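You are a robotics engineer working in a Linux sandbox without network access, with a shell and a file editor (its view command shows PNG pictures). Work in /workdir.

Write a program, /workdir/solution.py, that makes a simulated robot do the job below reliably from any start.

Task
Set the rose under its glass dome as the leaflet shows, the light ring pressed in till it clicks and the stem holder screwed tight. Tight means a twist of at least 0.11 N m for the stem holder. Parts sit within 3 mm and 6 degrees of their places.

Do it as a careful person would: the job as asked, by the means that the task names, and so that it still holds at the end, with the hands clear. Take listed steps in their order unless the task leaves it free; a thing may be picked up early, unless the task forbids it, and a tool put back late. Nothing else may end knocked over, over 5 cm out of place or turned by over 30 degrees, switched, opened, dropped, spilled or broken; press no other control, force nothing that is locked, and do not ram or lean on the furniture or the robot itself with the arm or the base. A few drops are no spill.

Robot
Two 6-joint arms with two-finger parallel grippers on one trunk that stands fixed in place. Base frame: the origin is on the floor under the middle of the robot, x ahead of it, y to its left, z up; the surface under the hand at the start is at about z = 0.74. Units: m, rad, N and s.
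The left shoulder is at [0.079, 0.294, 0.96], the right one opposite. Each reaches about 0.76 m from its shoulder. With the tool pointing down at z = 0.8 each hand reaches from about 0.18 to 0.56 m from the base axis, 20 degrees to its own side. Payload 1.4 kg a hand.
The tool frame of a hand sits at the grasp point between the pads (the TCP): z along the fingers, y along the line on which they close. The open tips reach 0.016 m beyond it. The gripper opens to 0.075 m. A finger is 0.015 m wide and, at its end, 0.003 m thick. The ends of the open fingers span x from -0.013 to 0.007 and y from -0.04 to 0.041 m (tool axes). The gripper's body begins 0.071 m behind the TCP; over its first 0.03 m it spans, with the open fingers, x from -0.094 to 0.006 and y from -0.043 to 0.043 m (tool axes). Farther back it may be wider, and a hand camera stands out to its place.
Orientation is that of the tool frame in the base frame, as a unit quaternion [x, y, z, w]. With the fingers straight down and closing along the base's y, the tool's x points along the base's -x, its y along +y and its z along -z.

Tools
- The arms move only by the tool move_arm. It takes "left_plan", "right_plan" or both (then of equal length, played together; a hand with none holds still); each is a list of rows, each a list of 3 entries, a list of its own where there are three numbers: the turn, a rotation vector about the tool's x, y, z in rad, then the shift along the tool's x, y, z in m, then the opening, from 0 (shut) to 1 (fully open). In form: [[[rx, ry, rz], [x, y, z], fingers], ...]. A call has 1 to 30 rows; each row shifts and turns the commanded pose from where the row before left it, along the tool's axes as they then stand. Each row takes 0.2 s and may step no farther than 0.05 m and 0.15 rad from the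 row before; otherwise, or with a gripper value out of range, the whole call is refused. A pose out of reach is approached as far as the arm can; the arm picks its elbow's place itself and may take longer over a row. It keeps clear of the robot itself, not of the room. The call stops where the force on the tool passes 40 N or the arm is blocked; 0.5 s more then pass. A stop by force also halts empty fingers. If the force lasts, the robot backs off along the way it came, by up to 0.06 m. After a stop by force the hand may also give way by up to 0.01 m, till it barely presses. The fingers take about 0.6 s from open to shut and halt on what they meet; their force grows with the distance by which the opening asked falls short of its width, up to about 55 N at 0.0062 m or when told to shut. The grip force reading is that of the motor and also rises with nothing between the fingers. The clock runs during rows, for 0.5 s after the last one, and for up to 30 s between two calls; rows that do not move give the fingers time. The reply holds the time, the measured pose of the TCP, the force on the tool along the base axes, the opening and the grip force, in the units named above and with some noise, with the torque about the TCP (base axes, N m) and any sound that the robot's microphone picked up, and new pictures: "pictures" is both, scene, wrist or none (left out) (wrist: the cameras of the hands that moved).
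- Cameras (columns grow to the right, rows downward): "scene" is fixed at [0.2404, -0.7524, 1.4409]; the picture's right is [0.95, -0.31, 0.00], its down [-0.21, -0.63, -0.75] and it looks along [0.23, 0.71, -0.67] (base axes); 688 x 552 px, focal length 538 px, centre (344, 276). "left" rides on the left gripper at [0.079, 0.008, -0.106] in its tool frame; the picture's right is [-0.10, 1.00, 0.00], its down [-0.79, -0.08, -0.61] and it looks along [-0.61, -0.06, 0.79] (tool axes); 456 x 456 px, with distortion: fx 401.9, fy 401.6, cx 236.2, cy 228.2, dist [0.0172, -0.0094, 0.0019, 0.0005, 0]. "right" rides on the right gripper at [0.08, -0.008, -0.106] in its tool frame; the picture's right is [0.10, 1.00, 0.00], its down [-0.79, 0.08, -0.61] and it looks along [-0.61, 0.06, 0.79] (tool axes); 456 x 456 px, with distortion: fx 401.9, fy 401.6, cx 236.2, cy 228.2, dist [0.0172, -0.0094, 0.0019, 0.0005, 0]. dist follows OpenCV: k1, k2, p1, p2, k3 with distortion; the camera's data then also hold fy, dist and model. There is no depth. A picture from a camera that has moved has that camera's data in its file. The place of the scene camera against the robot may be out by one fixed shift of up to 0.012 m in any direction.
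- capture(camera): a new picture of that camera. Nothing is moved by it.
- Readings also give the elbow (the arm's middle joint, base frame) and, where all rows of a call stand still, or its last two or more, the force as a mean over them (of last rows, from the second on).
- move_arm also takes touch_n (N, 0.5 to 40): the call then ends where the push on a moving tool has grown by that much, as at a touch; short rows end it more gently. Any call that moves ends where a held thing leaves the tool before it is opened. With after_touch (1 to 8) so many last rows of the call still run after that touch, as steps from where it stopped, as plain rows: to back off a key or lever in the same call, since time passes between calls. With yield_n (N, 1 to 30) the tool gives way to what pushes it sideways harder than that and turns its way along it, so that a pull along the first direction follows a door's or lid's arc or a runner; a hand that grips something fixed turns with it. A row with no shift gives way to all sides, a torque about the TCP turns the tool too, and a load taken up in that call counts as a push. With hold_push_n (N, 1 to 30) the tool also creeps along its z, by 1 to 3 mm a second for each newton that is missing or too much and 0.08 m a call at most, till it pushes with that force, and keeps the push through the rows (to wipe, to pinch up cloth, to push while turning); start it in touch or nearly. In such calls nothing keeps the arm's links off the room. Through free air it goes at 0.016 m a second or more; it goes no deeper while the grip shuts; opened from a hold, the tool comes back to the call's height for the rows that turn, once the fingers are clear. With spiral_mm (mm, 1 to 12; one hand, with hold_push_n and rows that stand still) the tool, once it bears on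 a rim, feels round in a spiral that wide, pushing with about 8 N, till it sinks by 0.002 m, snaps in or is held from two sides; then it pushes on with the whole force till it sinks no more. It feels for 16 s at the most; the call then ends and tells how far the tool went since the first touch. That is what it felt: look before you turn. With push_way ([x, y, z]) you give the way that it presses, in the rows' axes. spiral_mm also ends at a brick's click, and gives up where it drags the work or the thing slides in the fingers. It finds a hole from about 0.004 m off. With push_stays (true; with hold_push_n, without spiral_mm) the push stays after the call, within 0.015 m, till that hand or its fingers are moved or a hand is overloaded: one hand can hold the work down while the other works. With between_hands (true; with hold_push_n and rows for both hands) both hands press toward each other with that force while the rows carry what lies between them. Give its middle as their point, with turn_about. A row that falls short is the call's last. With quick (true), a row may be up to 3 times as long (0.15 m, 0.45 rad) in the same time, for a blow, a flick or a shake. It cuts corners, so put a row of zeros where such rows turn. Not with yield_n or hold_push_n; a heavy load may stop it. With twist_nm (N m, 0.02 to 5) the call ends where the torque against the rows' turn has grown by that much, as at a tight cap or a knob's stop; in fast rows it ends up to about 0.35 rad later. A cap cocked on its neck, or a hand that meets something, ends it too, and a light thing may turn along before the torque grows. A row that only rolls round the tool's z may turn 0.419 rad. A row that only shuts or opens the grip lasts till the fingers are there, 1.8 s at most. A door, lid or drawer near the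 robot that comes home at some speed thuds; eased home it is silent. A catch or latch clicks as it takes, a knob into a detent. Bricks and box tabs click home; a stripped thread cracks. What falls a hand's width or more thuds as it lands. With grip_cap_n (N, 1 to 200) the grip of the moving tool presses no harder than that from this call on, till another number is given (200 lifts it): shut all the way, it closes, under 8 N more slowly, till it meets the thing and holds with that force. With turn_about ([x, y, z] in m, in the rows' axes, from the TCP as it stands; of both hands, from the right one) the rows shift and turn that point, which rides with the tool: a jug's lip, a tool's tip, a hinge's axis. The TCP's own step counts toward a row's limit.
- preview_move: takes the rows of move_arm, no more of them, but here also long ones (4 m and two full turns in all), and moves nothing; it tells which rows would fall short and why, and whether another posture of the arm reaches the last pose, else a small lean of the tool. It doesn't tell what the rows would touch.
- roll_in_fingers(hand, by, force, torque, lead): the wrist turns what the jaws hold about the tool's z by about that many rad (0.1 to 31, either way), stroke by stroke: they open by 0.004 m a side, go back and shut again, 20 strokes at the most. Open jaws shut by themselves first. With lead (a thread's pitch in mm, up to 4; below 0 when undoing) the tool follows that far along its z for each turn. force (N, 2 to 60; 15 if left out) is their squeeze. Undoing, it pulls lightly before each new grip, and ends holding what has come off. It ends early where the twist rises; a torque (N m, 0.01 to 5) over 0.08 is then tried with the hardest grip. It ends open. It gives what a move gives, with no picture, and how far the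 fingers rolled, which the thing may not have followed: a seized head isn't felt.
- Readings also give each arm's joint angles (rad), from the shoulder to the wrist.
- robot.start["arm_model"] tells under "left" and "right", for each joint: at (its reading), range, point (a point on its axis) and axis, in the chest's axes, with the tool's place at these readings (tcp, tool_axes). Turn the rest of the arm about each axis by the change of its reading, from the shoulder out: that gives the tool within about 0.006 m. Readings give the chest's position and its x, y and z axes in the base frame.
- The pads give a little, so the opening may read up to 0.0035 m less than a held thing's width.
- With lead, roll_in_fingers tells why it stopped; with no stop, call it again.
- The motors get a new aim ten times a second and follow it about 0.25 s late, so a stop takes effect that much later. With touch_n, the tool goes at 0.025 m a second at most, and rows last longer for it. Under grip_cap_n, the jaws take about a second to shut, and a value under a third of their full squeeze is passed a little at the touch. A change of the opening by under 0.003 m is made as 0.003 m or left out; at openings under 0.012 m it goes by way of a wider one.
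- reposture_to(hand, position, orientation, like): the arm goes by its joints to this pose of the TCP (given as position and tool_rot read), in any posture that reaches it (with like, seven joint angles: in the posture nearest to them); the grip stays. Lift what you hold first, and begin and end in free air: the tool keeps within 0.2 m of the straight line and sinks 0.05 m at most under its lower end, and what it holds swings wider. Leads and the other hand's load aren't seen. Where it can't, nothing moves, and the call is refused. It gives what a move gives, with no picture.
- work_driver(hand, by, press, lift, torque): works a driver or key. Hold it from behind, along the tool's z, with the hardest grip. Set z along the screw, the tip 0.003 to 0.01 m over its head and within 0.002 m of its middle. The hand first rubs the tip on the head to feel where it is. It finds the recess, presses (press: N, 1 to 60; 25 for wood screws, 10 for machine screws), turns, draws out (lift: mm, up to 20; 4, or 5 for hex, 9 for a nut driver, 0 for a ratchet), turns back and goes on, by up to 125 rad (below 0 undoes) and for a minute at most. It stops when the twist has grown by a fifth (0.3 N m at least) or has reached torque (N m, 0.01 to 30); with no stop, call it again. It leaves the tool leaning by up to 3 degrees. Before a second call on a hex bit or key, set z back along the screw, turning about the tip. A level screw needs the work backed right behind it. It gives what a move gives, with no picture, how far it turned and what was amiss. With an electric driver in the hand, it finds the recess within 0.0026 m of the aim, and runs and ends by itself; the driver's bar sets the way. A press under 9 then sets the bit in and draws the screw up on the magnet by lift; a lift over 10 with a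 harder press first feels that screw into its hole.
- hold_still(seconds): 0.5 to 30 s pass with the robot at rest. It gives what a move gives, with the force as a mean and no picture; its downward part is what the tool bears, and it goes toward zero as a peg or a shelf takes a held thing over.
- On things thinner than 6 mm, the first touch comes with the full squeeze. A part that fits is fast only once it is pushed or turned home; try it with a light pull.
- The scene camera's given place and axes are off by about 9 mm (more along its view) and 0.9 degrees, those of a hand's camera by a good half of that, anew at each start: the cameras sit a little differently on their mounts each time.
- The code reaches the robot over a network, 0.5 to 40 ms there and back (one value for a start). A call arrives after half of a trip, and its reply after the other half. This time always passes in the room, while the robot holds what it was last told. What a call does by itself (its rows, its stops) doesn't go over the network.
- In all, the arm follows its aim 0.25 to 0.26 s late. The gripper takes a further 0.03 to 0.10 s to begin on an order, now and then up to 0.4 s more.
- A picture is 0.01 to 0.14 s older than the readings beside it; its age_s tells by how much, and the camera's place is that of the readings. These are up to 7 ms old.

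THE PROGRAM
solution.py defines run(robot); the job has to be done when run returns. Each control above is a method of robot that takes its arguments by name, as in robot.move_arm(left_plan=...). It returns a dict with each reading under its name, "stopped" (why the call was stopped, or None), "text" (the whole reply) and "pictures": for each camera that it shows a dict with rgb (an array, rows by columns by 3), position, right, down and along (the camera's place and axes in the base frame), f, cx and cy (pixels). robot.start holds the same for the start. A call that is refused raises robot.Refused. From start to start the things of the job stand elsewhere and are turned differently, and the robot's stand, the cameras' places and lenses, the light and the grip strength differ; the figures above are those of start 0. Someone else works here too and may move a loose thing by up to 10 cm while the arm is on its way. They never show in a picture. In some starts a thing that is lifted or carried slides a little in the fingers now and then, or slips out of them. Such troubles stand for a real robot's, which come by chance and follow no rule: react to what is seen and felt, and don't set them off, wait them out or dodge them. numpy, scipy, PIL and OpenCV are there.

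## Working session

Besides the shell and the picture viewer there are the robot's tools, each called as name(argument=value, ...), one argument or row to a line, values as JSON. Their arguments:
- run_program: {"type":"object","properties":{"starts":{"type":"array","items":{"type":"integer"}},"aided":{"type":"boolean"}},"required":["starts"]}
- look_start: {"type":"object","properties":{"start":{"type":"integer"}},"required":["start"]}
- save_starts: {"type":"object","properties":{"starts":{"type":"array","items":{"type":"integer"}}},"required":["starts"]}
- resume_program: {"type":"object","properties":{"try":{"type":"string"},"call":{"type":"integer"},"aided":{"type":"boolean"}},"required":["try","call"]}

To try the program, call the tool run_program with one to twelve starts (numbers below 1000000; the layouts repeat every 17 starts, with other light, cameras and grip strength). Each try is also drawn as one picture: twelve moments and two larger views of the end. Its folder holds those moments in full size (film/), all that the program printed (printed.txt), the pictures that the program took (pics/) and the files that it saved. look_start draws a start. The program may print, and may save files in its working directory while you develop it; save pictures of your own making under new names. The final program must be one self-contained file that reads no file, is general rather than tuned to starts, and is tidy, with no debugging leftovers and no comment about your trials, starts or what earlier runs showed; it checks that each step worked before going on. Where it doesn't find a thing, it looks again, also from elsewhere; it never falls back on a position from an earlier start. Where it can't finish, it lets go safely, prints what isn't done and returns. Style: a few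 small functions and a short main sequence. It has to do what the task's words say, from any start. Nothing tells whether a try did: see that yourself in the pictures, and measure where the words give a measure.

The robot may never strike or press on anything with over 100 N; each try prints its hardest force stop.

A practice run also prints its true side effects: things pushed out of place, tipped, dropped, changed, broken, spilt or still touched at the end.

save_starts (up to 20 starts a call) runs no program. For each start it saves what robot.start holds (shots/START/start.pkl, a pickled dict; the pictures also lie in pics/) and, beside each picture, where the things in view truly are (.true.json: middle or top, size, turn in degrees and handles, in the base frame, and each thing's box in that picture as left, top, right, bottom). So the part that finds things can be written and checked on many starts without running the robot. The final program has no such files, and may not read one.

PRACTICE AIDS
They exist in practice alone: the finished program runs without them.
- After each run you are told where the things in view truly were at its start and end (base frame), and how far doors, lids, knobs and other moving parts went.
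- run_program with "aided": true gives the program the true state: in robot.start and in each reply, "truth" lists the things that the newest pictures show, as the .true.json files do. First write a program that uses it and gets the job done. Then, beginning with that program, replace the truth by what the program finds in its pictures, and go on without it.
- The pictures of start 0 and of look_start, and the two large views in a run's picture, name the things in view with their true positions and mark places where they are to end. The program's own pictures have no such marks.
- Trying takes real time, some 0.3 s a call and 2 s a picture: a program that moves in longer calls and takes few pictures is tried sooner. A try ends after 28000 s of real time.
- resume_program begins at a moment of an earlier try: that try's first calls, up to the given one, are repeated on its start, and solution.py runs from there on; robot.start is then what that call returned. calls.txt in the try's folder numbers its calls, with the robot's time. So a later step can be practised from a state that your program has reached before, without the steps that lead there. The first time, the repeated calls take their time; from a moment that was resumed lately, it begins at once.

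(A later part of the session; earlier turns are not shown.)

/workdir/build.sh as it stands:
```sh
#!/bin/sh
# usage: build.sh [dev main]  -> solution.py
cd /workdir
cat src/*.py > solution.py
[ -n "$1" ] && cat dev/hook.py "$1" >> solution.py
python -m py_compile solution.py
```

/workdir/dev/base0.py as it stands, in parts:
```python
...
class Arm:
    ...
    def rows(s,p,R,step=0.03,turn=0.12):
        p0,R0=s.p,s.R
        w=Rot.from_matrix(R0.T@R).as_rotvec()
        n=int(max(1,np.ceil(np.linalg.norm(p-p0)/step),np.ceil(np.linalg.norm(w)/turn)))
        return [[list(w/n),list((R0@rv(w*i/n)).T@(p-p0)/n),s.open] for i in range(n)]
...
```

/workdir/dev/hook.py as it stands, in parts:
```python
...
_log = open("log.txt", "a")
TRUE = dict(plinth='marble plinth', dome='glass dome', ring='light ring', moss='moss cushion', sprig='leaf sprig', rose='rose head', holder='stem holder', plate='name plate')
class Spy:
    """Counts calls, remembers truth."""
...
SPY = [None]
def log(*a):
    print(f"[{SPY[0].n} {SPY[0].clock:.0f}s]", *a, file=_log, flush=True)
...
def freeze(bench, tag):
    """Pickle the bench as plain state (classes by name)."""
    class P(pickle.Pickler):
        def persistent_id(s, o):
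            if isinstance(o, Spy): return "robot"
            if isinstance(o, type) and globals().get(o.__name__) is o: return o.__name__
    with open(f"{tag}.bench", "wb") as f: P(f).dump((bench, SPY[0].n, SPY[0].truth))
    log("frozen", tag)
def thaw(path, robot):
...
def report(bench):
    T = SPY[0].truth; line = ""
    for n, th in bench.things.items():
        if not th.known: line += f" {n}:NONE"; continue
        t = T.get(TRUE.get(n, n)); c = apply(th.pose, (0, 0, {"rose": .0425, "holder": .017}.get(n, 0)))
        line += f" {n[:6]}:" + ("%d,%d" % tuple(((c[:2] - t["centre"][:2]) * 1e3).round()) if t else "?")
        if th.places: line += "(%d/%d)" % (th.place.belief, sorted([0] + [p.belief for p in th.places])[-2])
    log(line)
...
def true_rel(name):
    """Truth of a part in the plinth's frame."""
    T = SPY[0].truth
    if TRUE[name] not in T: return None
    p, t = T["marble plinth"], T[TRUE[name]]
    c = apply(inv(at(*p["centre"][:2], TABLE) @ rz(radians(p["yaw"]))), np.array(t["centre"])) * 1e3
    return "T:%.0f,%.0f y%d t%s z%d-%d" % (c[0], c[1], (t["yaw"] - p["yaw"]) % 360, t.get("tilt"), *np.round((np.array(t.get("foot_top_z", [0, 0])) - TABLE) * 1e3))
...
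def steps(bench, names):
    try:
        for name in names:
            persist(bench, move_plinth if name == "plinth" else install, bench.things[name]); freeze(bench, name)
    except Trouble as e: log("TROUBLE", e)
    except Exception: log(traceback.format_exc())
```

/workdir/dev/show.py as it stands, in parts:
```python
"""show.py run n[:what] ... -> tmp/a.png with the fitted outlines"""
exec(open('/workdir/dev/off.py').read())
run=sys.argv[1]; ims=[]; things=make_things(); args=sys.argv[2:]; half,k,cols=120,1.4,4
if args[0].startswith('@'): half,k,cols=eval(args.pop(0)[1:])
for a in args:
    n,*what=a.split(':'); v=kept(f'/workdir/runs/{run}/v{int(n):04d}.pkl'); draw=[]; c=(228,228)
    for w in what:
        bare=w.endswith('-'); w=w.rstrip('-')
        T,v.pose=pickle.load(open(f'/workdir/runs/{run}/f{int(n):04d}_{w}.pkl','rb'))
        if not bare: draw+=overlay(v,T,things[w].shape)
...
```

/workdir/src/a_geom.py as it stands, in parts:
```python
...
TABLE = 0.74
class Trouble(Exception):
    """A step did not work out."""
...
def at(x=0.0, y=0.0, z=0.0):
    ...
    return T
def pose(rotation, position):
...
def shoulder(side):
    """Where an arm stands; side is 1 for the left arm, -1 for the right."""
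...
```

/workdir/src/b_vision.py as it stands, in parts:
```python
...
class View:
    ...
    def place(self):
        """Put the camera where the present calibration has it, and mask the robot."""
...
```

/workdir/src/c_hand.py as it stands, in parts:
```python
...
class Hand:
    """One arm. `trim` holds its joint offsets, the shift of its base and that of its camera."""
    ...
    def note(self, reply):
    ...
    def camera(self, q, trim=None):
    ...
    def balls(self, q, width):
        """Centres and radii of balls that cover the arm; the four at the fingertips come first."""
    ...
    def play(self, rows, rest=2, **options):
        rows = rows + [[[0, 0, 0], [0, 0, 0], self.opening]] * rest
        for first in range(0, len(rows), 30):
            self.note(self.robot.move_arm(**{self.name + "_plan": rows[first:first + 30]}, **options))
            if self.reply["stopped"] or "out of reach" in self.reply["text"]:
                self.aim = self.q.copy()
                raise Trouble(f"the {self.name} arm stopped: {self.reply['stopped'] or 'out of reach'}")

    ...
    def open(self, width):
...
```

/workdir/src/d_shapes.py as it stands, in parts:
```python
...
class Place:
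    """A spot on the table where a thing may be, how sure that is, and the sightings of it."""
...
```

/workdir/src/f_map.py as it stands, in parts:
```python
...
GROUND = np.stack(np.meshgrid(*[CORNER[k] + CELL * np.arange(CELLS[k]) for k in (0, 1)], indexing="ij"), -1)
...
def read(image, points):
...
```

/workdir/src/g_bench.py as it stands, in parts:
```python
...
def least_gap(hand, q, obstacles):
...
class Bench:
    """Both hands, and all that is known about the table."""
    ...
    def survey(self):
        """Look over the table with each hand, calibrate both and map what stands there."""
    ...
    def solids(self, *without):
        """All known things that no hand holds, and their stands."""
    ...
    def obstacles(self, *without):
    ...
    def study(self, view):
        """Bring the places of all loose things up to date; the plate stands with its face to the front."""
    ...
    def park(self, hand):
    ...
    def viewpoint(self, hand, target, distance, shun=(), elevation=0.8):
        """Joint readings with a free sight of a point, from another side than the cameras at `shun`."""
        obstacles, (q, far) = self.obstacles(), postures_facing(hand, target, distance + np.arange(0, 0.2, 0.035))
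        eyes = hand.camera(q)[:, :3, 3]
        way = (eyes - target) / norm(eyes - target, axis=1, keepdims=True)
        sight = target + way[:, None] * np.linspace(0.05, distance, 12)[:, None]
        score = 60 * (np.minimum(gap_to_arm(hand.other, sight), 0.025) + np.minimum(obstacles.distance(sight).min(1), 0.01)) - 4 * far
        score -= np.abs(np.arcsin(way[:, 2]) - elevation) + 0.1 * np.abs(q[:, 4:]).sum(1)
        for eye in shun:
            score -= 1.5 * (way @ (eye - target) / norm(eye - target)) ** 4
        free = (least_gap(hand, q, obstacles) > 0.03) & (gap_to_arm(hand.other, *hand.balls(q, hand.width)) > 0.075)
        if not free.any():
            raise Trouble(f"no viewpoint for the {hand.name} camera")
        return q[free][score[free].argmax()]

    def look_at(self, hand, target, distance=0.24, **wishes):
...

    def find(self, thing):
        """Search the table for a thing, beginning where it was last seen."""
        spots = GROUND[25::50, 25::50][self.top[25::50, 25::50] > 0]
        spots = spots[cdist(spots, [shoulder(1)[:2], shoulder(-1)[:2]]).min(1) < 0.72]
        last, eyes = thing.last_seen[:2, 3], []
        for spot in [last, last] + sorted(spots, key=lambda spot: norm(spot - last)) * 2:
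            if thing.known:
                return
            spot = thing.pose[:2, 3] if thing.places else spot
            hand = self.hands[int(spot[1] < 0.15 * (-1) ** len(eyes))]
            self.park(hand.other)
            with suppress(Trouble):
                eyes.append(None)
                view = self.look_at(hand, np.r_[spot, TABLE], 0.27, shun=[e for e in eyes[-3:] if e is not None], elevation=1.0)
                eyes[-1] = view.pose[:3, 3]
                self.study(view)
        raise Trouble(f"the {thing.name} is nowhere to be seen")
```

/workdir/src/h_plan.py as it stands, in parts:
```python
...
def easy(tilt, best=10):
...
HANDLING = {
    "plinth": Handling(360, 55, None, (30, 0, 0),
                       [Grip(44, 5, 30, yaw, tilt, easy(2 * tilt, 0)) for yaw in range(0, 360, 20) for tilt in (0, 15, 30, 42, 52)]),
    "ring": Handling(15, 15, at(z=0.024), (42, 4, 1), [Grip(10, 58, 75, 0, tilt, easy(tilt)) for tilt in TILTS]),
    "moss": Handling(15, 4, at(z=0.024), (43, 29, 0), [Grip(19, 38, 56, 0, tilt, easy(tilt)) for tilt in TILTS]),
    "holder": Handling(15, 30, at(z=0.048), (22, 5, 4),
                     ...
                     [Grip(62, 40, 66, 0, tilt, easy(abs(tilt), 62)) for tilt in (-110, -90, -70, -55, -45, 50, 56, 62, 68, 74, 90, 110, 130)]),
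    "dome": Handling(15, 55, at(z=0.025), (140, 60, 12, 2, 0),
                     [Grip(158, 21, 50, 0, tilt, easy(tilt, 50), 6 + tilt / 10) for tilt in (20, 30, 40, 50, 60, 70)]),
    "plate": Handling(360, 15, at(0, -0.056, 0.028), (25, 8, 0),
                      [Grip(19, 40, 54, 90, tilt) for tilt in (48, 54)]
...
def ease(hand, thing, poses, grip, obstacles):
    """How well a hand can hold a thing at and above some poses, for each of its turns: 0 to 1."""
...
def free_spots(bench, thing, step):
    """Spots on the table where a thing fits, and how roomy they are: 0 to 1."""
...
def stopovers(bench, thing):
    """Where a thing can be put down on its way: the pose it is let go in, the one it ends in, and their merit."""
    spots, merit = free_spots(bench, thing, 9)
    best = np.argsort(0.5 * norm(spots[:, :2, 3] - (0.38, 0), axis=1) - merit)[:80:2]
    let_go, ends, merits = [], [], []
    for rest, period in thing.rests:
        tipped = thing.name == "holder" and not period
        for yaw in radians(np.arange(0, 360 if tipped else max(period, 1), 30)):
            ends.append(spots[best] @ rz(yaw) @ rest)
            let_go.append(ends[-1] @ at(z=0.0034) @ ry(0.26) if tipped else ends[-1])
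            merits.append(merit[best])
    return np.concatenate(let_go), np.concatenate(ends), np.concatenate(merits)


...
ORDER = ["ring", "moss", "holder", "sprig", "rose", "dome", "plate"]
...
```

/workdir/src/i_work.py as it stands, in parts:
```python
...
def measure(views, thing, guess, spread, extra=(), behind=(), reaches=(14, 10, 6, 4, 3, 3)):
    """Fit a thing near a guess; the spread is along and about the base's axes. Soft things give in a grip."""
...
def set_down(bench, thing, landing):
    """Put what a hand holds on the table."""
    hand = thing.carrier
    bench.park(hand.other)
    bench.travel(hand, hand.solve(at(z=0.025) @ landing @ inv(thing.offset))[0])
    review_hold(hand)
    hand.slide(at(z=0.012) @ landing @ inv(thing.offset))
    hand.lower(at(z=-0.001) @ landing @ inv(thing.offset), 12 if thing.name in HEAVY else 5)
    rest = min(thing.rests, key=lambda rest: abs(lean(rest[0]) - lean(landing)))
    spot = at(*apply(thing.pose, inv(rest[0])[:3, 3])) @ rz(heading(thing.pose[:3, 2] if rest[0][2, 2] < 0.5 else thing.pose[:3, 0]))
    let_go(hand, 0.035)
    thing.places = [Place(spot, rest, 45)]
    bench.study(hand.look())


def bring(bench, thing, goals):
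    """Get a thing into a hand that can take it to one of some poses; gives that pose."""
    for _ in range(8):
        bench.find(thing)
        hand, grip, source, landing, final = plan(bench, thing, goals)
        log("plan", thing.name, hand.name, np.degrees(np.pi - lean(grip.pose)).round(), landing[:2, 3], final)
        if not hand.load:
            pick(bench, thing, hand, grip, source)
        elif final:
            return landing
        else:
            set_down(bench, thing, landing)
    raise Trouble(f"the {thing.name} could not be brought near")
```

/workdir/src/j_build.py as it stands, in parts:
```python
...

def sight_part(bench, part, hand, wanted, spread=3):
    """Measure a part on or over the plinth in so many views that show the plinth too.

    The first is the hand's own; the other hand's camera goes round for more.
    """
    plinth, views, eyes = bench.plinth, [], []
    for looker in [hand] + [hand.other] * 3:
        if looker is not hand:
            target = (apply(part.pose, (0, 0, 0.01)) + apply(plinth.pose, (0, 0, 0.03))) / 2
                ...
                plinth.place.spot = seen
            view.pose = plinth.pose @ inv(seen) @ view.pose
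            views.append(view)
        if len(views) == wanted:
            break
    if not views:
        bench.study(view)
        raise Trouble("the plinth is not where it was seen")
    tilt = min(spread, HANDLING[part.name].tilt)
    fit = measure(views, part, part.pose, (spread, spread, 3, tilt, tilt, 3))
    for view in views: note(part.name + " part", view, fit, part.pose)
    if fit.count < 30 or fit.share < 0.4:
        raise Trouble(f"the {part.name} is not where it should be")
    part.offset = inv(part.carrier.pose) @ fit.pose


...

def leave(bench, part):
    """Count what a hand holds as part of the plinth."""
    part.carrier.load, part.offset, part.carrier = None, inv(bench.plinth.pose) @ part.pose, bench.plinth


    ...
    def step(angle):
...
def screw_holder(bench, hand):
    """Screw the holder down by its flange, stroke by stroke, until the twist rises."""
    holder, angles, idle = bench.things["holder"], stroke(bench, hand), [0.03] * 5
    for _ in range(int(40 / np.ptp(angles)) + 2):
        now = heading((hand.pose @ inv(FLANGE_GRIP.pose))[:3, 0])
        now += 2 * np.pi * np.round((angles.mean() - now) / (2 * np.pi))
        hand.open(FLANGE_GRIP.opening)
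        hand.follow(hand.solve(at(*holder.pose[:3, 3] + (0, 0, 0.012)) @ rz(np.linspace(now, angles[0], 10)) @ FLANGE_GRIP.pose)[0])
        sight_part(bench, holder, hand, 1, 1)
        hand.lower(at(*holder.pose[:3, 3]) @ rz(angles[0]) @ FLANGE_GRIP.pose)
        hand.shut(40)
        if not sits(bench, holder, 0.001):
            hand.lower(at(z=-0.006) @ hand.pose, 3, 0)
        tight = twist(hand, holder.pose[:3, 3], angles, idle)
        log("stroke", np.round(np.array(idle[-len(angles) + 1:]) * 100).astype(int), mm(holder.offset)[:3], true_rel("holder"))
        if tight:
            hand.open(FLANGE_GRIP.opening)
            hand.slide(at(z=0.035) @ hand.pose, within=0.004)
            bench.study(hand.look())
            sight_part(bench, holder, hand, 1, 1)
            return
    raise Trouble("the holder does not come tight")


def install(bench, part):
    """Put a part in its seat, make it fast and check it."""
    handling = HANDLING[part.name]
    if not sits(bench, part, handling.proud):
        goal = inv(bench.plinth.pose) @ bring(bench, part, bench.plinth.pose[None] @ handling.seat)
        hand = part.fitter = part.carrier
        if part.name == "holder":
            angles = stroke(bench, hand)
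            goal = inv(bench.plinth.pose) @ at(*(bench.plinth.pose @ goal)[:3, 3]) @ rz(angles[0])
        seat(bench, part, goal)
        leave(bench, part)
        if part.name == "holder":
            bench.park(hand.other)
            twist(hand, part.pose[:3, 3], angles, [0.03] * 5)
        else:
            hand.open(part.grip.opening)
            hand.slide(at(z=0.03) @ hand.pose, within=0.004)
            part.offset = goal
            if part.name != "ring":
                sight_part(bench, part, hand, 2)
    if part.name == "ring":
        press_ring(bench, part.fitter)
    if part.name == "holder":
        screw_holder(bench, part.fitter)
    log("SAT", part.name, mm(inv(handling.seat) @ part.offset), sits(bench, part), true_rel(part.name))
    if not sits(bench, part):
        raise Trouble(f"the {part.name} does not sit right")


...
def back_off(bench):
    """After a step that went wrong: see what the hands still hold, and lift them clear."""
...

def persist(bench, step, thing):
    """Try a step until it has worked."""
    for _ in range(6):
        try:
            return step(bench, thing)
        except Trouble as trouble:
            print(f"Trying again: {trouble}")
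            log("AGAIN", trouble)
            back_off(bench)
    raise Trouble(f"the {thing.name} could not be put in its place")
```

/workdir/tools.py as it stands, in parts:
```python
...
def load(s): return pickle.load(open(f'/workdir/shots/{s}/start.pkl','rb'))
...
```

```bash
cd /workdir && cat > tmp/p12.py <<'EOF'
exec(open('/workdir/dev/off.py').read())
b=thaw('/workdir/runs/023_start9/rose.bench',None); ob=b.obstacles()
def follow(self,path,pace=0,rest=0):
    for q in path:
        Q=np.linspace(self.q,q,25); c,r=self.balls(Q,self.width); rose=b.things['rose'].solids()[0].mean(0)
        print(self.name,q,'\n gap',(least_gap(self,Q,ob)*1e3).round().astype(int),'\n rose',((norm(c-rose,axis=-1)-r).min(1)*1e3-21).round().astype(int)); self.q=q
Hand.follow=follow
h=b.hands[0]; print(h.q,h.width,h.pose[:3,3],b.things['rose'].pose[:3,3]); b.park(h)
EOF
python tmp/p12.py; sed -n '989,1000p' runs/024_start9/calls.txt | tr '\n' ';'
```

```text
[-0.51  0.18  0.77 -2.03 -0.02  0.01] 0.0655 [0.45 0.08 0.9 ] [0.45 0.07 0.8 ]
left [-0.51 -0.33  0.55 -1.3  -0.02  0.01] 
 gap [12 14 18 24 30 37 43 50 50 50 50 50 50 50 50 50 50 50 50 50 50 50 50 50 50] 
 rose [ 15  19  24  29  34  40  46  53  59  66  72  79  86  93 100 107 114 121 128 135 143 150 157 165 172]
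left [ 0.6 -0.3  0.4 -0.1  0.   0. ] 
 gap [50 50 50 50 50 50 50 50 50 50 50 50 50 50 50 50 50 50 50 50 50 50 50 50 50] 
 rose [172 169 165 163 165 169 175 183 192 203 215 227 239 252 264 277 289 301 313 325 336 346 356 366 375]
989 1322.2 s move_arm;990 1322.2 s capture;991 1322.3 s capture;992 1325.6 s move_arm;993 1330.4 s move_arm;994 1332.5 s move_arm;995 1334.6 s move_arm;996 1339.3 s move_arm;997 1341.7 s move_arm;998 1342.4 s move_arm;999 1343.2 s move_arm;1000 1343.2 s capture;
```

```bash
cd /workdir && python - <<'EOF'
import pickle,glob
for f in sorted(glob.glob('runs/023_start9/v*.pkl'))[2:10]:
    o=pickle.load(open(f,'rb')); T=o['truth']; print(f[-8:-4],o['name'],*[(T[k]['centre'],T[k].get('tilt'),T[k]['yaw']) for k in ('rose head','leaf sprig')])
EOF
ls runs/024_start9/film runs/024_start9 | head -30 | tr '\n' ' '; for r in 023 024; do sed -n '885,1000p' runs/${r}_start9/calls.txt | awk 'NR%12==0{printf "%s:%s ",$1,$2}'; echo; done
```

```text
0928 right ([0.394, -0.065, 0.761], 90, -59.0) ([0.453, 0.075, 0.806], 0, -32.0)
0936 left ([0.394, -0.065, 0.761], 90, -59.0) ([0.453, 0.075, 0.806], 0, -32.0)
0963 left ([0.452, 0.076, 0.883], 2, 75.0) ([0.453, 0.075, 0.806], 0, -32.0)
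0964 right ([0.452, 0.076, 0.883], 2, 75.0) ([0.453, 0.075, 0.806], 0, -32.0)
0990 left ([0.456, 0.076, 0.844], 4, 75.0) ([0.453, 0.075, 0.806], 0, -32.0)
0991 right ([0.456, 0.076, 0.844], 4, 75.0) ([0.453, 0.075, 0.806], 0, -32.0)
1000 right ([0.456, 0.076, 0.844], 4, 75.0) ([0.453, 0.075, 0.806], 0, -32.0)
1035 right ([0.456, 0.073, 0.844], 5, 67.0) ([0.453, 0.075, 0.806], 0, -32.0)
runs/024_start9: calls.txt dome.bench f1000_dome.pkl f1023_dome.pkl f1062_plinth.pkl f1065_dome.pkl f1065_plinth.pkl f1070_dome.pkl f1070_plinth.pkl f1095_plinth.pkl f1100_dome.pkl f1100_plinth.pkl f1105_dome.pkl f1105_plinth.pkl f1122_plinth.pkl f1127_dome.pkl f1127_plinth.pkl f1130_dome.pkl f1130_plinth.pkl f1139_plate.pkl f1161_plate.pkl f1169_plate.pkl f1169_plinth.pkl f1171_plate.pkl f1171_plinth.pkl f1192_plate.pkl f1192_plinth.pkl f1194_plate.pkl f1194_plinth.pkl 896:1199.1 908:1211.3 920:1229.4 932:1251.7 944:1264.2 956:1288.0 968:1303.6 980:1312.6 992:1324.6 
896:1199.1 908:1211.3 920:1229.5 932:1252.7 944:1265.2 956:1289.5 968:1304.9 980:1313.9 992:1325.6 
```

View /workdir/runs/024_start9/film.png

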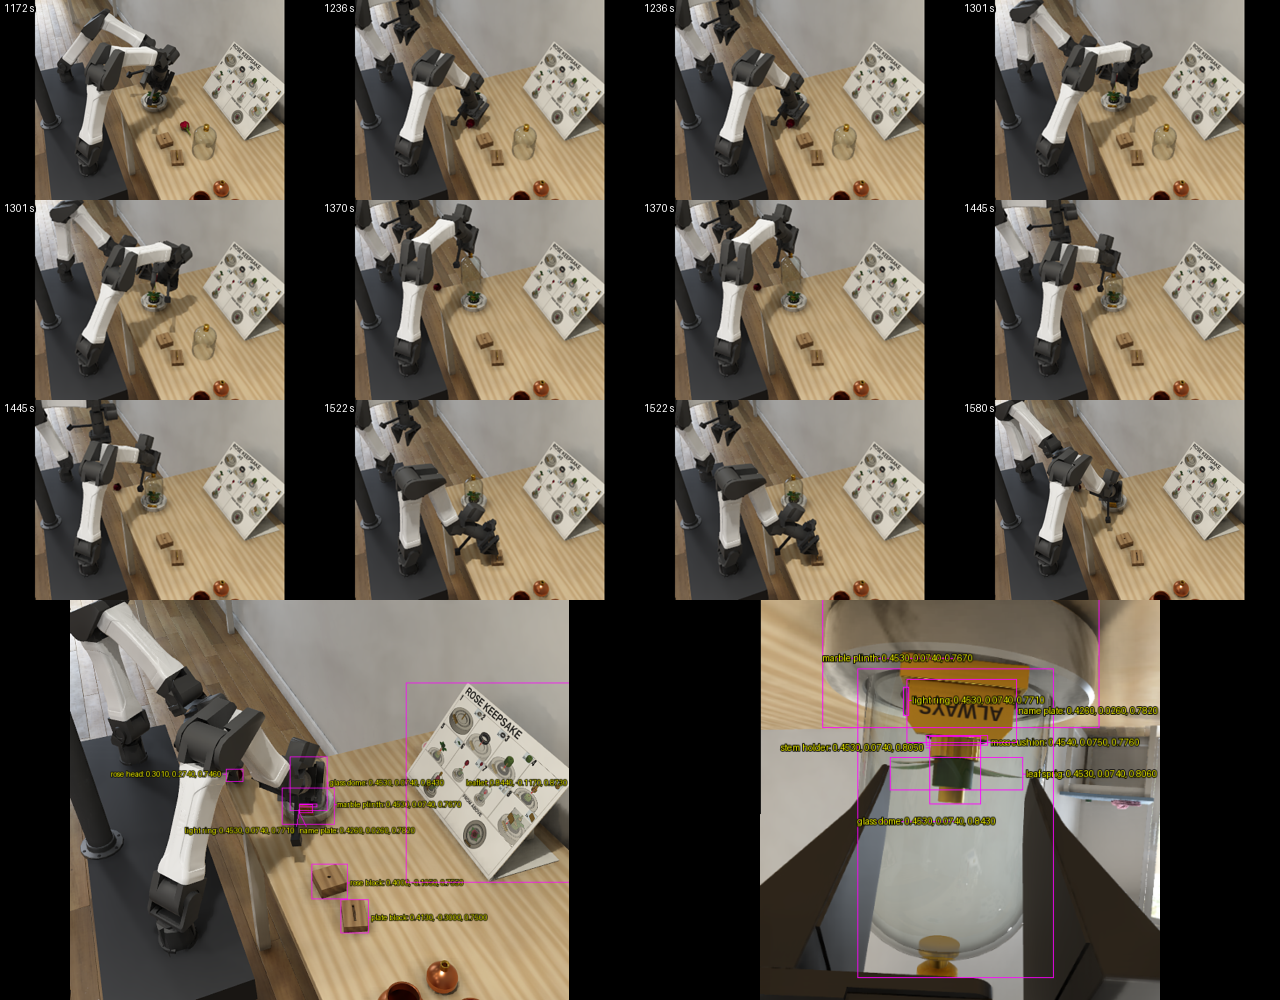

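```bash
cd /workdir
python dev/show.py 024_start9 @165,1.0,4 1023:dome 1100:dome 1127:dome 1130:dome
```

```text
(no output)
```

View /workdir/tmp/a.png

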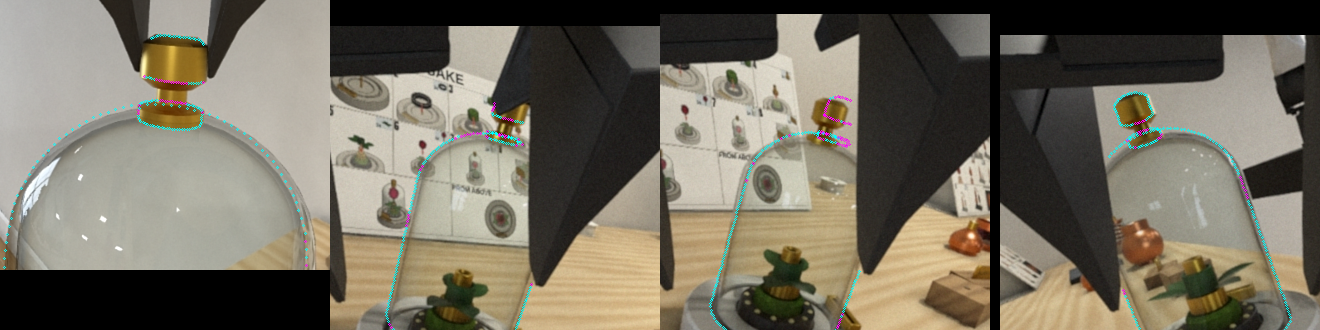

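```bash
cd /workdir && python - <<'EOF'
p='/workdir/src/c_hand.py'; s=open(p).read()
s=s.replace('''            self.note(self.robot.move_arm(**{self.name + "_plan": rows[first:first + 30]}, **options))
''','''            self.note(self.robot.move_arm(**{self.name + "_plan": rows[first:first + 30]}, **options))
            self.other.note(self.reply)
''').replace("""raise Trouble(f"the {self.name} arm stopped: {self.reply['stopped'] or 'out of reach'}")""","""raise Trouble(self.reply["stopped"] or f"out of the {self.name} arm's reach")""")
open(p,'w').write(s)

p='/workdir/src/g_bench.py'; s=open(p).read()
s=s.replace('''        eyes = hand.camera(q)[:, :3, 3]
        way = (eyes - target) / norm(eyes - target, axis=1, keepdims=True)''','''        cameras = hand.camera(q)
        way = (cameras[:, :3, 3] - target) / norm(cameras[:, :3, 3] - target, axis=1, keepdims=True)''')
s=s.replace("score -= np.abs(np.arcsin(way[:, 2]) - elevation) + 0.1 * np.abs(q[:, 4:]).sum(1)","score -= np.abs(np.arcsin(way[:, 2]) - elevation) + 0.1 * np.abs(q[:, 4:]).sum(1) + 0.7 * np.abs(cameras[:, 2, 0])")
a=s.index('    def find(')
s=s[:a]+'''    def find(self, thing):
        """Search the table for a thing, from changing sides, beginning where it was last seen."""
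        spots = GROUND[25::50, 25::50][self.top[25::50, 25::50] > 0]
        spots = spots[cdist(spots, [shoulder(1)[:2], shoulder(-1)[:2]]).min(1) < 0.72]
        last, eyes = thing.last_seen[:2, 3], []
        for k, spot in enumerate([last] * 3 + sorted(spots, key=lambda spot: norm(spot - last))):
            if thing.known:
                return
            spot = thing.pose[:2, 3] if thing.places and k % 3 else spot
            hand = self.hands[int(spot[1] < 0.15 * (-1) ** k)]
            with suppress(Trouble):
                self.park(hand.other)
                view = self.look_at(hand, np.r_[spot, TABLE], 0.27, shun=eyes[-3:], elevation=1.0)
                eyes.append(view.pose[:3, 3])
                self.study(view)
        if not thing.known:
            raise Trouble(f"the {thing.name} is nowhere to be seen")


'''
open(p,'w').write(s)

p='/workdir/src/h_plan.py'; s=open(p).read()
s=s.replace("at(z=0.025), (140, 60, 12, 2, 0)","at(z=0.021), (152, 64, 16, 5, 0)").replace("at(0, -0.056, 0.028), (25, 8, 0)","at(0, -0.056, 0.029), (24, 6, 0)")
s=s.replace('''    spots, merit = free_spots(bench, thing, 9)
''','''    if thing.stand:
        home = (thing.place.spot @ thing.place.rest[0])[None]
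        return home, home, np.ones(1)
    spots, merit = free_spots(bench, thing, 9)
''')
open(p,'w').write(s)

p='/workdir/src/i_work.py'; s=open(p).read()
s=s.replace('''    thing.places = [Place(spot, rest, 45)]
''','''    thing.places = thing.places or [Place(spot, rest, 45)]
''')
s=s.replace('''def bring(''','''def put_aside(bench, thing):
    """Put what a hand holds down wherever that is easy."""
    spots, _, merit = stopovers(bench, thing)
    marks = ease(thing.carrier, thing, spots, thing.grip, bench.obstacles(thing)) * merit[:, None]
    if not marks.any():
        raise Trouble(f"no room to put down the {thing.name}")
    k, turned = np.unravel_index(marks.argmax(), marks.shape)
    set_down(bench, thing, spots[k] @ HANDLING[thing.name].turns[turned])


def bring(''')
open(p,'w').write(s)

p='/workdir/src/j_build.py'; s=open(p).read()
s=s.replace("def sight_part(bench, part, hand, wanted, spread=3):","def sight_part(bench, part, hand, wanted):")
s=s.replace('''    tilt = min(spread, HANDLING[part.name].tilt)
    fit = measure(views, part, part.pose, (spread, spread, 3, tilt, tilt, 3))''','''    tilt = HANDLING[part.name].tilt if part.carrier is hand or part.name == "rose" else 0.05
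    fit = measure(views, part, part.pose, (3, 3, 3, tilt, tilt, 3))''')
s=s.replace('''        raise Trouble(f"the {part.name} is not where it should be")
    part.offset''','''        if part.carrier is plinth:
            part.last_seen, part.carrier, part.places = part.pose, None, []
        raise Trouble(f"the {part.name} is not where it should be")
    part.offset''')
s=s.replace("sight_part(bench, holder, hand, 1, 1)","sight_part(bench, holder, hand, 1)")
s=s.replace("        leave(bench, part)\n","        leave(bench, part)\n        part.offset = goal if part.name != 'holder' else at(*part.offset[:3, 3])\n").replace("            part.offset = goal\n","")
a=s.index('def persist(')
s=s[:a]+'''def persist(bench, step, thing):
    """Try a step until it has worked; if it keeps failing, with a fresh grip."""
    for attempt in range(8):
        try:
            if attempt % 3 == 2 and thing.carrier in bench.hands:
                put_aside(bench, thing)
            return step(bench, thing)
        except Trouble as trouble:
            print(f"Trying again: {trouble}")
            log("AGAIN", trouble)
            back_off(bench)
    raise Trouble(f"the {thing.name} could not be put in its place")


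def clear_away(bench):
    """End with empty hands, clear of the work."""
    for hand in bench.hands:
        with suppress(Trouble):
            if hand.load:
                put_aside(bench, hand.load)
        with suppress(Trouble):
            bench.park(hand)


'''
open(p,'w').write(s)
EOF
cat > dev/full.py <<'EOF'
def run(robot):
    robot = SPY[0] = Spy(robot); bench = Bench(robot)
    try:
        bench.survey(); report(bench)
        for th in bench.things.values(): bench.find(th)
        freeze(bench, "survey")
        steps(bench, ["plinth"] + ORDER)
        clear_away(bench)
    except Trouble as e: log("TROUBLE", e)
    except Exception: log(traceback.format_exc())
    robot.capture(camera="scene"); log("END", *[f"{n}={true_rel(n)}" for n in ORDER])
EOF
cat > s <<'EOF'
#!/bin/sh
# usage: ./s run  -> overview of all starts
for d in /workdir/runs/$1*; do echo "== $(basename $d)"; grep -a "AGAIN\|TROUBLE\|END\|Error\|!!\|File " $d/log.txt | grep -av "'snap'" | sed 's/array//g; s/np.float64//g; s/[][(),'"'"']//g; s/T://g' | tr -s ' ' | cut -c1-${2:-210} | awk '{k=$0; sub(/^[0-9]+ [0-9]+s /,"",k); if(k!=p)print; p=k}'; done
EOF
chmod +x s; ./build.sh dev/full.py
```

```text
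(no output)
```

run_program(
  starts=[1,2,3,4],
  aided=true,
)

```text
start 1: the program ran to its end; ended at 1395 s after 1001 calls; force stops 0; side effects: none; picture: runs/025_start1/film.png
truly, at the start (base frame, m): marble plinth middle [0.369, -0.117, 0.767], turned 165.0 degrees; moss cushion middle [0.549, -0.124, 0.752], turned -170.0 degrees; leaf sprig middle [0.574, -0.048, 0.747], turned -25.0 degrees; rose head middle [0.622, -0.276, 0.761], turned 80.0 degrees; glass dome middle [0.509, -0.284, 0.822], turned -85.0 degrees; name plate middle [0.514, -0.418, 0.765], turned -91.0 degrees; light ring middle [0.351, 0.072, 0.746], turned 137.0 degrees; stem holder middle [0.447, 0.038, 0.751], turned -113.0 degrees; rose block middle [0.4, -0.245, 0.755], turned -90.0 degrees; plate block middle [0.514, -0.418, 0.75], turned -91.0 degrees; onion head middle [0.505, -0.55, 0.77], turned -90.0 degrees; copper boiler middle [0.39, -0.595, 0.786], turned -90.0 degrees
truly, at the end (base frame, m): marble plinth middle [0.393, -0.099, 0.767], turned -119.0 degrees; leaf sprig middle [0.598, 0.139, 0.747], turned -30.0 degrees; rose head middle [0.622, -0.276, 0.761], turned 80.0 degrees; glass dome middle [0.532, -0.224, 0.822], turned -85.0 degrees; name plate middle [0.514, -0.418, 0.765], turned -91.0 degrees; light ring middle [0.393, -0.099, 0.771], turned 130.0 degrees; rose block middle [0.4, -0.245, 0.755], turned -90.0 degrees; copper boiler middle [0.39, -0.595, 0.786], turned -90.0 degrees; plate block middle [0.514, -0.418, 0.75], turned -91.0 degrees; onion head middle [0.505, -0.55, 0.77], turned -90.0 degrees
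Trying again: the holder is not in the fingers
Trying again: the sprig did not go in
Trying again: the sprig is not where it should be
Trying again: stopped in row 4 (left hand): the held thing left the tool; the commanded pose is now the measured one
Trying again: the sprig did not go in
Trying again: the sprig is not where it should be
Trying again: the sprig did not go in
Trying again: the sprig is not where it should be
Trying again: the sprig is not where it should be

start 2: the program ran to its end; ended at 1403 s after 1057 calls; force stops 0; side effects: none; picture: runs/025_start2/film.png
truly, at the start (base frame, m): marble plinth middle [0.475, -0.01, 0.767], turned -169.0 degrees; moss cushion middle [0.576, 0.12, 0.752], turned 46.0 degrees; leaf sprig middle [0.321, -0.043, 0.747], turned 179.0 degrees; rose head middle [0.257, -0.131, 0.761], turned -137.0 degrees; glass dome middle [0.493, -0.265, 0.822], turned -68.0 degrees; name plate middle [0.282, -0.292, 0.765], turned -80.0 degrees; light ring middle [0.348, 0.132, 0.746], turned 41.0 degrees; stem holder middle [0.588, 0.192, 0.751], turned -32.0 degrees; rose block middle [0.35, -0.195, 0.755], turned -90.0 degrees; plate block middle [0.282, -0.292, 0.75], turned -80.0 degrees; onion head middle [0.455, -0.5, 0.77], turned -90.0 degrees; leaflet middle [0.678, -0.19, 0.873], turned -93.0 degrees; copper boiler middle [0.34, -0.545, 0.786], turned -90.0 degrees; petal column middle [0.45, -0.6, 0.768], turned -90.0 degrees
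truly, at the end (base frame, m): marble plinth middle [0.452, -0.071, 0.767], turned 130.0 degrees; moss cushion middle [0.452, -0.071, 0.776], turned 22.0 degrees; leaf sprig middle [0.452, -0.07, 0.806], turned 131.0 degrees; rose head middle [0.453, -0.073, 0.844], turned 57.0 degrees; glass dome middle [0.452, -0.072, 0.843], turned -40.0 degrees; name plate middle [0.282, -0.292, 0.765], turned -80.0 degrees; light ring middle [0.452, -0.071, 0.771], turned 7.0 degrees; stem holder middle [0.452, -0.071, 0.805], turned 171.0 degrees; plate block middle [0.282, -0.292, 0.75], turned -80.0 degrees; copper boiler middle [0.34, -0.545, 0.786], turned -90.0 degrees; rose block middle [0.35, -0.195, 0.755], turned -90.0 degrees; onion head middle [0.455, -0.5, 0.77], turned -90.0 degrees; petal column middle [0.45, -0.6, 0.768], turned -90.0 degrees
Trying again: the holder is not where it was seen
Trying again: no way to move the plate
Trying again: no way to move the plate
Trying again: no way to move the plate
Trying again: no way to move the plate
Trying again: no way to move the plate
Trying again: no way to move the plate
Trying again: no way to move the plate
Trying again: no way to move the plate

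start 3: the program ran to its end; ended at 476 s after 309 calls; force stops 0; side effects: none; picture: runs/025_start3/film.png
truly, at the start (base frame, m): marble plinth middle [0.495, 0.104, 0.767], turned 143.0 degrees; moss cushion middle [0.638, 0.248, 0.752], turned -58.0 degrees; leaf sprig middle [0.503, 0.287, 0.747], turned -142.0 degrees; rose head middle [0.304, -0.126, 0.761], turned 91.0 degrees; glass dome middle [0.52, -0.247, 0.822], turned 80.0 degrees; name plate middle [0.524, -0.123, 0.765], turned -67.0 degrees; light ring middle [0.387, 0.262, 0.746], turned 91.0 degrees; stem holder middle [0.713, 0.231, 0.751], turned -67.0 degrees; rose block middle [0.4, -0.045, 0.755], turned -90.0 degrees; plate block middle [0.524, -0.123, 0.75], turned -67.0 degrees
truly, at the end (base frame, m): marble plinth middle [0.455, 0.117, 0.767], turned -98.0 degrees; moss cushion middle [0.455, 0.117, 0.776], turned -77.0 degrees; leaf sprig middle [0.503, 0.287, 0.747], turned -142.0 degrees; rose head middle [0.304, -0.126, 0.761], turned 91.0 degrees; glass dome middle [0.52, -0.247, 0.822], turned 80.0 degrees; name plate middle [0.524, -0.123, 0.765], turned -67.0 degrees; light ring middle [0.455, 0.117, 0.771], turned 77.0 degrees; stem holder middle [0.713, 0.231, 0.751], turned -67.0 degrees; copper boiler middle [0.39, -0.395, 0.786], turned -90.0 degrees; stove sleeve middle [0.37, -0.515, 0.762], turned -90.0 degrees; petal column middle [0.5, -0.45, 0.768], turned -90.0 degrees
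Trying again: no way to move the holder
Trying again: no way to move the holder
Trying again: no way to move the holder
Trying again: no way to move the holder
Trying again: no way to move the holder
Trying again: no way to move the holder
Trying again: no way to move the holder
Trying again: no way to move the holder

start 4: the program ran to its end; ended at 1540 s after 1194 calls; force stops 0; side effects: none; picture: runs/025_start4/film.png
truly, at the start (base frame, m): marble plinth middle [0.497, 0.023, 0.767], turned -89.0 degrees; moss cushion middle [0.267, 0.04, 0.752], turned -88.0 degrees; leaf sprig middle [0.369, 0.083, 0.747], turned -55.0 degrees; rose head middle [0.341, 0.198, 0.761], turned 80.0 degrees; glass dome middle [0.53, -0.14, 0.822], turned 85.0 degrees; name plate middle [0.351, -0.202, 0.765], turned -67.0 degrees; light ring middle [0.635, 0.196, 0.746], turned -49.0 degrees; stem holder middle [0.456, 0.182, 0.751], turned -148.0 degrees; rose block middle [0.35, -0.095, 0.755], turned -90.0 degrees; plate block middle [0.351, -0.202, 0.75], turned -67.0 degrees; onion head middle [0.455, -0.4, 0.77], turned -90.0 degrees; copper boiler middle [0.34, -0.445, 0.786], turned -90.0 degrees; leaflet middle [0.733, -0.117, 0.873], turned -89.0 degrees
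truly, at the end (base frame, m): marble plinth middle [0.468, 0.296, 0.767], turned -47.0 degrees; moss cushion middle [0.468, 0.297, 0.776], turned -33.0 degrees; leaf sprig middle [0.468, 0.296, 0.806], turned -37.0 degrees; rose head middle [0.465, 0.297, 0.844], turned 84.0 degrees; glass dome middle [0.468, 0.297, 0.843], turned 124.0 degrees; name plate middle [0.427, 0.258, 0.782], turned -47.0 degrees; light ring middle [0.468, 0.296, 0.771], turned -67.0 degrees; stem holder middle [0.468, 0.296, 0.805], turned -22.0 degrees; copper boiler middle [0.34, -0.445, 0.786], turned -90.0 degrees; stove sleeve middle [0.32, -0.565, 0.762], turned -90.0 degrees; plate block middle [0.354, -0.2, 0.75], turned -67.0 degrees; onion head middle [0.455, -0.4, 0.77], turned -90.0 degrees; petal column middle [0.45, -0.5, 0.768], turned -90.0 degrees; rose block middle [0.35, -0.095, 0.755], turned -90.0 degrees
Trying again: the dome did not go in
```

```bash
cd /workdir; ./s 025
```

```text
== 025_start1
320 502s AGAIN the holder is not in the fingers
765 1058s AGAIN the sprig did not go in
781 1082s AGAIN the sprig is not where it should be
788 1102s !! move_arm stopped in row 4 left hand: the held thing left the tool; the commanded pose is now the measured one {} 
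788 1102s AGAIN stopped in row 4 left hand: the held thing left the tool; the commanded pose is now the measured one
846 1188s AGAIN the sprig did not go in
862 1215s AGAIN the sprig is not where it should be
938 1304s AGAIN the sprig did not go in
953 1328s AGAIN the sprig is not where it should be
970 1354s TROUBLE the sprig could not be put in its place
1001 1395s END ring=-00 y249 t0 z24-37 moss=10 y321 t0 z24-48 holder=-00 y17 t0 z48-82 sprig=-30864 y89 t0 z0-15 rose=44286 y199 t90 z0-43 dome=42182 y34 t0 z0-165 plate=220260 y28 t0 z12-39
== 025_start2
409 549s AGAIN the holder is not where it was seen
1036 1364s AGAIN no way to move the plate
1052 1386s TROUBLE the plate could not be put in its place
1057 1403s END ring=00 y237 t0 z24-37 moss=00 y252 t0 z24-48 holder=00 y41 t0 z48-82 sprig=1-1 y1 t0 z59-74 rose=-21 y287 t4 z60-149 dome=-11 y190 t0 z21-186 plate=-60272 y150 t0 z12-39
== 025_start3
288 420s AGAIN no way to move the holder
304 461s TROUBLE the holder could not be put in its place
309 476s END ring=-00 y175 t0 z24-37 moss=-00 y21 t0 z24-48 holder=-149240 y31 t105 z-6-28 sprig=-17524 y316 t0 z0-15 rose=262-116 y189 t90 z0-43 dome=351115 y178 t0 z0-165 plate=228102 y31 t0 z12-39
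== 025_start4
986 1269s AGAIN the dome did not go in
1194 1540s END ring=00 y340 t0 z24-37 moss=-11 y14 t0 z24-48 holder=00 y25 t0 z48-82 sprig=00 y10 t0 z59-74 rose=-3-2 y131 t5 z60-149 dome=-11 y171 t0 z21-186 plate=-0-56 y0 t0 z29-56
```

```bash
cd /workdir && sed -i 's/^TRUE = dict/_print = print\ndef print(*a, **k):\n    if "file" in k: _print(*a, **k)\nTRUE = dict/' dev/hook.py && ./l 025_start1 400 | awk '$1>=300 && $1<=330 || $1>=715 && $1<=865' | awk '!/ part:/ || !(n++%2)' | grep -v "n=0 s=0.00 w=0.00\|plinth:" | cut -c1-120; ./l 025_start4 400 | grep -a "sprig\|down\|miss" | awk '$1>690 && $1<1100' | awk '!/ part:/ || !(n++%2)'| cut -c1-120
```

```text
306 489s v306 r holder: -1.8 -0.9 2 0.1 -0 0.2 n=115 s=1.00 w=0.99
320 502s grip holder w 25.0 F 26.4 off 2.4 0 -1.1 -0.3 0.3 -0.2
320 502s AGAIN the holder is not in the fingers
326 511s plan holder right 90.0 0.33 0.1 False
723 1016s grip sprig w 17.2 F 6.3 off 1.7 -0 -2.7 0 -0.2 -0.1
726 1019s plan sprig left 35.0 0.39 -0.1 True
730 1027s v730 l sprig in hand: 0.1 0.4 -1.6 0 0 1 n=98 s=0.81 w=0.76
739 1038s v736 l sprig part: -0 -0.2 0.4 0 0 -0.4 n=143 s=0.84 w=0.75
739 1038s miss -2.1 0.8 40.4 -0.3 0.7 -0.9 T:-10 y357 t2 z98-117
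752 1048s entry -0.1 0.7 22.3 0.7 -0.2 -0.4
765 1058s down 8.8 0.7 3.4 0.5 -2.5 -0.3 -1 -0.3 9.7
765 1058s AGAIN the sprig did not go in
768 1062s plan sprig left 35.0 0.39 -0.11 True
774 1073s v774 l sprig in hand: -1 -2.7 7.7 0 0 0.7 n=6 s=0.06 w=0.62
781 1082s v778 l sprig part: 1.3 11.3 -5.7 0 0 -6.4 n=29 s=0.12 w=0.92
781 1082s AGAIN the sprig is not where it should be
788 1102s !! move_arm stopped in row 4 left hand: the held thing left the tool; the commanded pose is now the measured o
788 1102s AGAIN stopped in row 4 left hand: the held thing left the tool; the commanded pose is now the measured one
795 1120s plan sprig left 25.0 0.39 -0.1 True
802 1138s v802 l sprig: 0.9 -0.5 -3.7 -0.2 0.2 0.7 n=192 s=0.95 w=1.00
817 1153s grip sprig w 17.9 F 4.0 off 3 0 -1.2 -0.2 0.1 0.3
818 1155s plan sprig left 25.0 0.39 -0.1 True
822 1164s v822 l sprig in hand: -0.3 -0.9 1.2 0 0 4.2 n=100 s=0.72 w=0.73
829 1175s v826 l sprig part: 0.1 0.4 0.3 0 0 -0.1 n=134 s=0.63 w=0.75
829 1175s miss -0.1 0.7 38.6 -0.1 0.1 0.8 T:10 y0 t1 z97-114
841 1184s entry -0.2 -0.4 22.2 -0.2 -0.3 -0.2
846 1188s down 0.6 -0.4 14.9 0.1 -0.8 -0.3 -3.1 3.8 9.1
846 1188s AGAIN the sprig did not go in
848 1192s plan sprig left 25.0 0.39 -0.1 True
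854 1204s v854 l sprig in hand: -1.3 -2 3.6 0 0 4 n=9 s=0.08 w=0.63
862 1215s v859 l sprig part: -0.4 1.3 -4.8 0 0 -3.8 n=28 s=0.12 w=0.85
862 1215s AGAIN the sprig is not where it should be
691 939s down 0.9 -0.7 -0.8 -0.1 0.3 -0.4 -1.9 0.2 3.9
696 943s v694 l sprig part: 0.5 -0.2 -0.8 0 0 -1.1 n=207 s=0.71 w=0.95
696 943s SAT sprig 0.5 0.2 -0.8 0 0 -1.1 True T:11 y0 t0 z59-74
696 943s frozen sprig
743 1020s miss -3.2 -1.9 40.2 -0.3 2.4 0.4 T:-1-2 y135 t2 z100-186
782 1049s down 13.1 -1.6 1.8 0.2 -4.7 -0.6 -5.6 0.9 6.6
880 1174s miss 3.5 -1.6 60.9 1.8 -2.4 -0.2 T:2-2 y170 t1 z81-249
915 1218s miss -6.9 -18.7 15.8 -4.9 3 0.7 T:-3-0 y171 t3 z33-204
986 1269s down 54.1 1.6 10.5 0.4 -15.1 0 -4.3 -1.3 12.9
1046 1350s miss -9.6 16.4 62.1 3.1 3.1 -1.1 T:-144 y169 t4 z78-252
1074 1379s miss 0.6 0.2 14.2 -1 1 0.2 T:-11 y170 t0 z35-200
1096 1395s down 7.6 -1.3 0.7 -0.2 -2 0.3 -1.1 0.4 1.1
```

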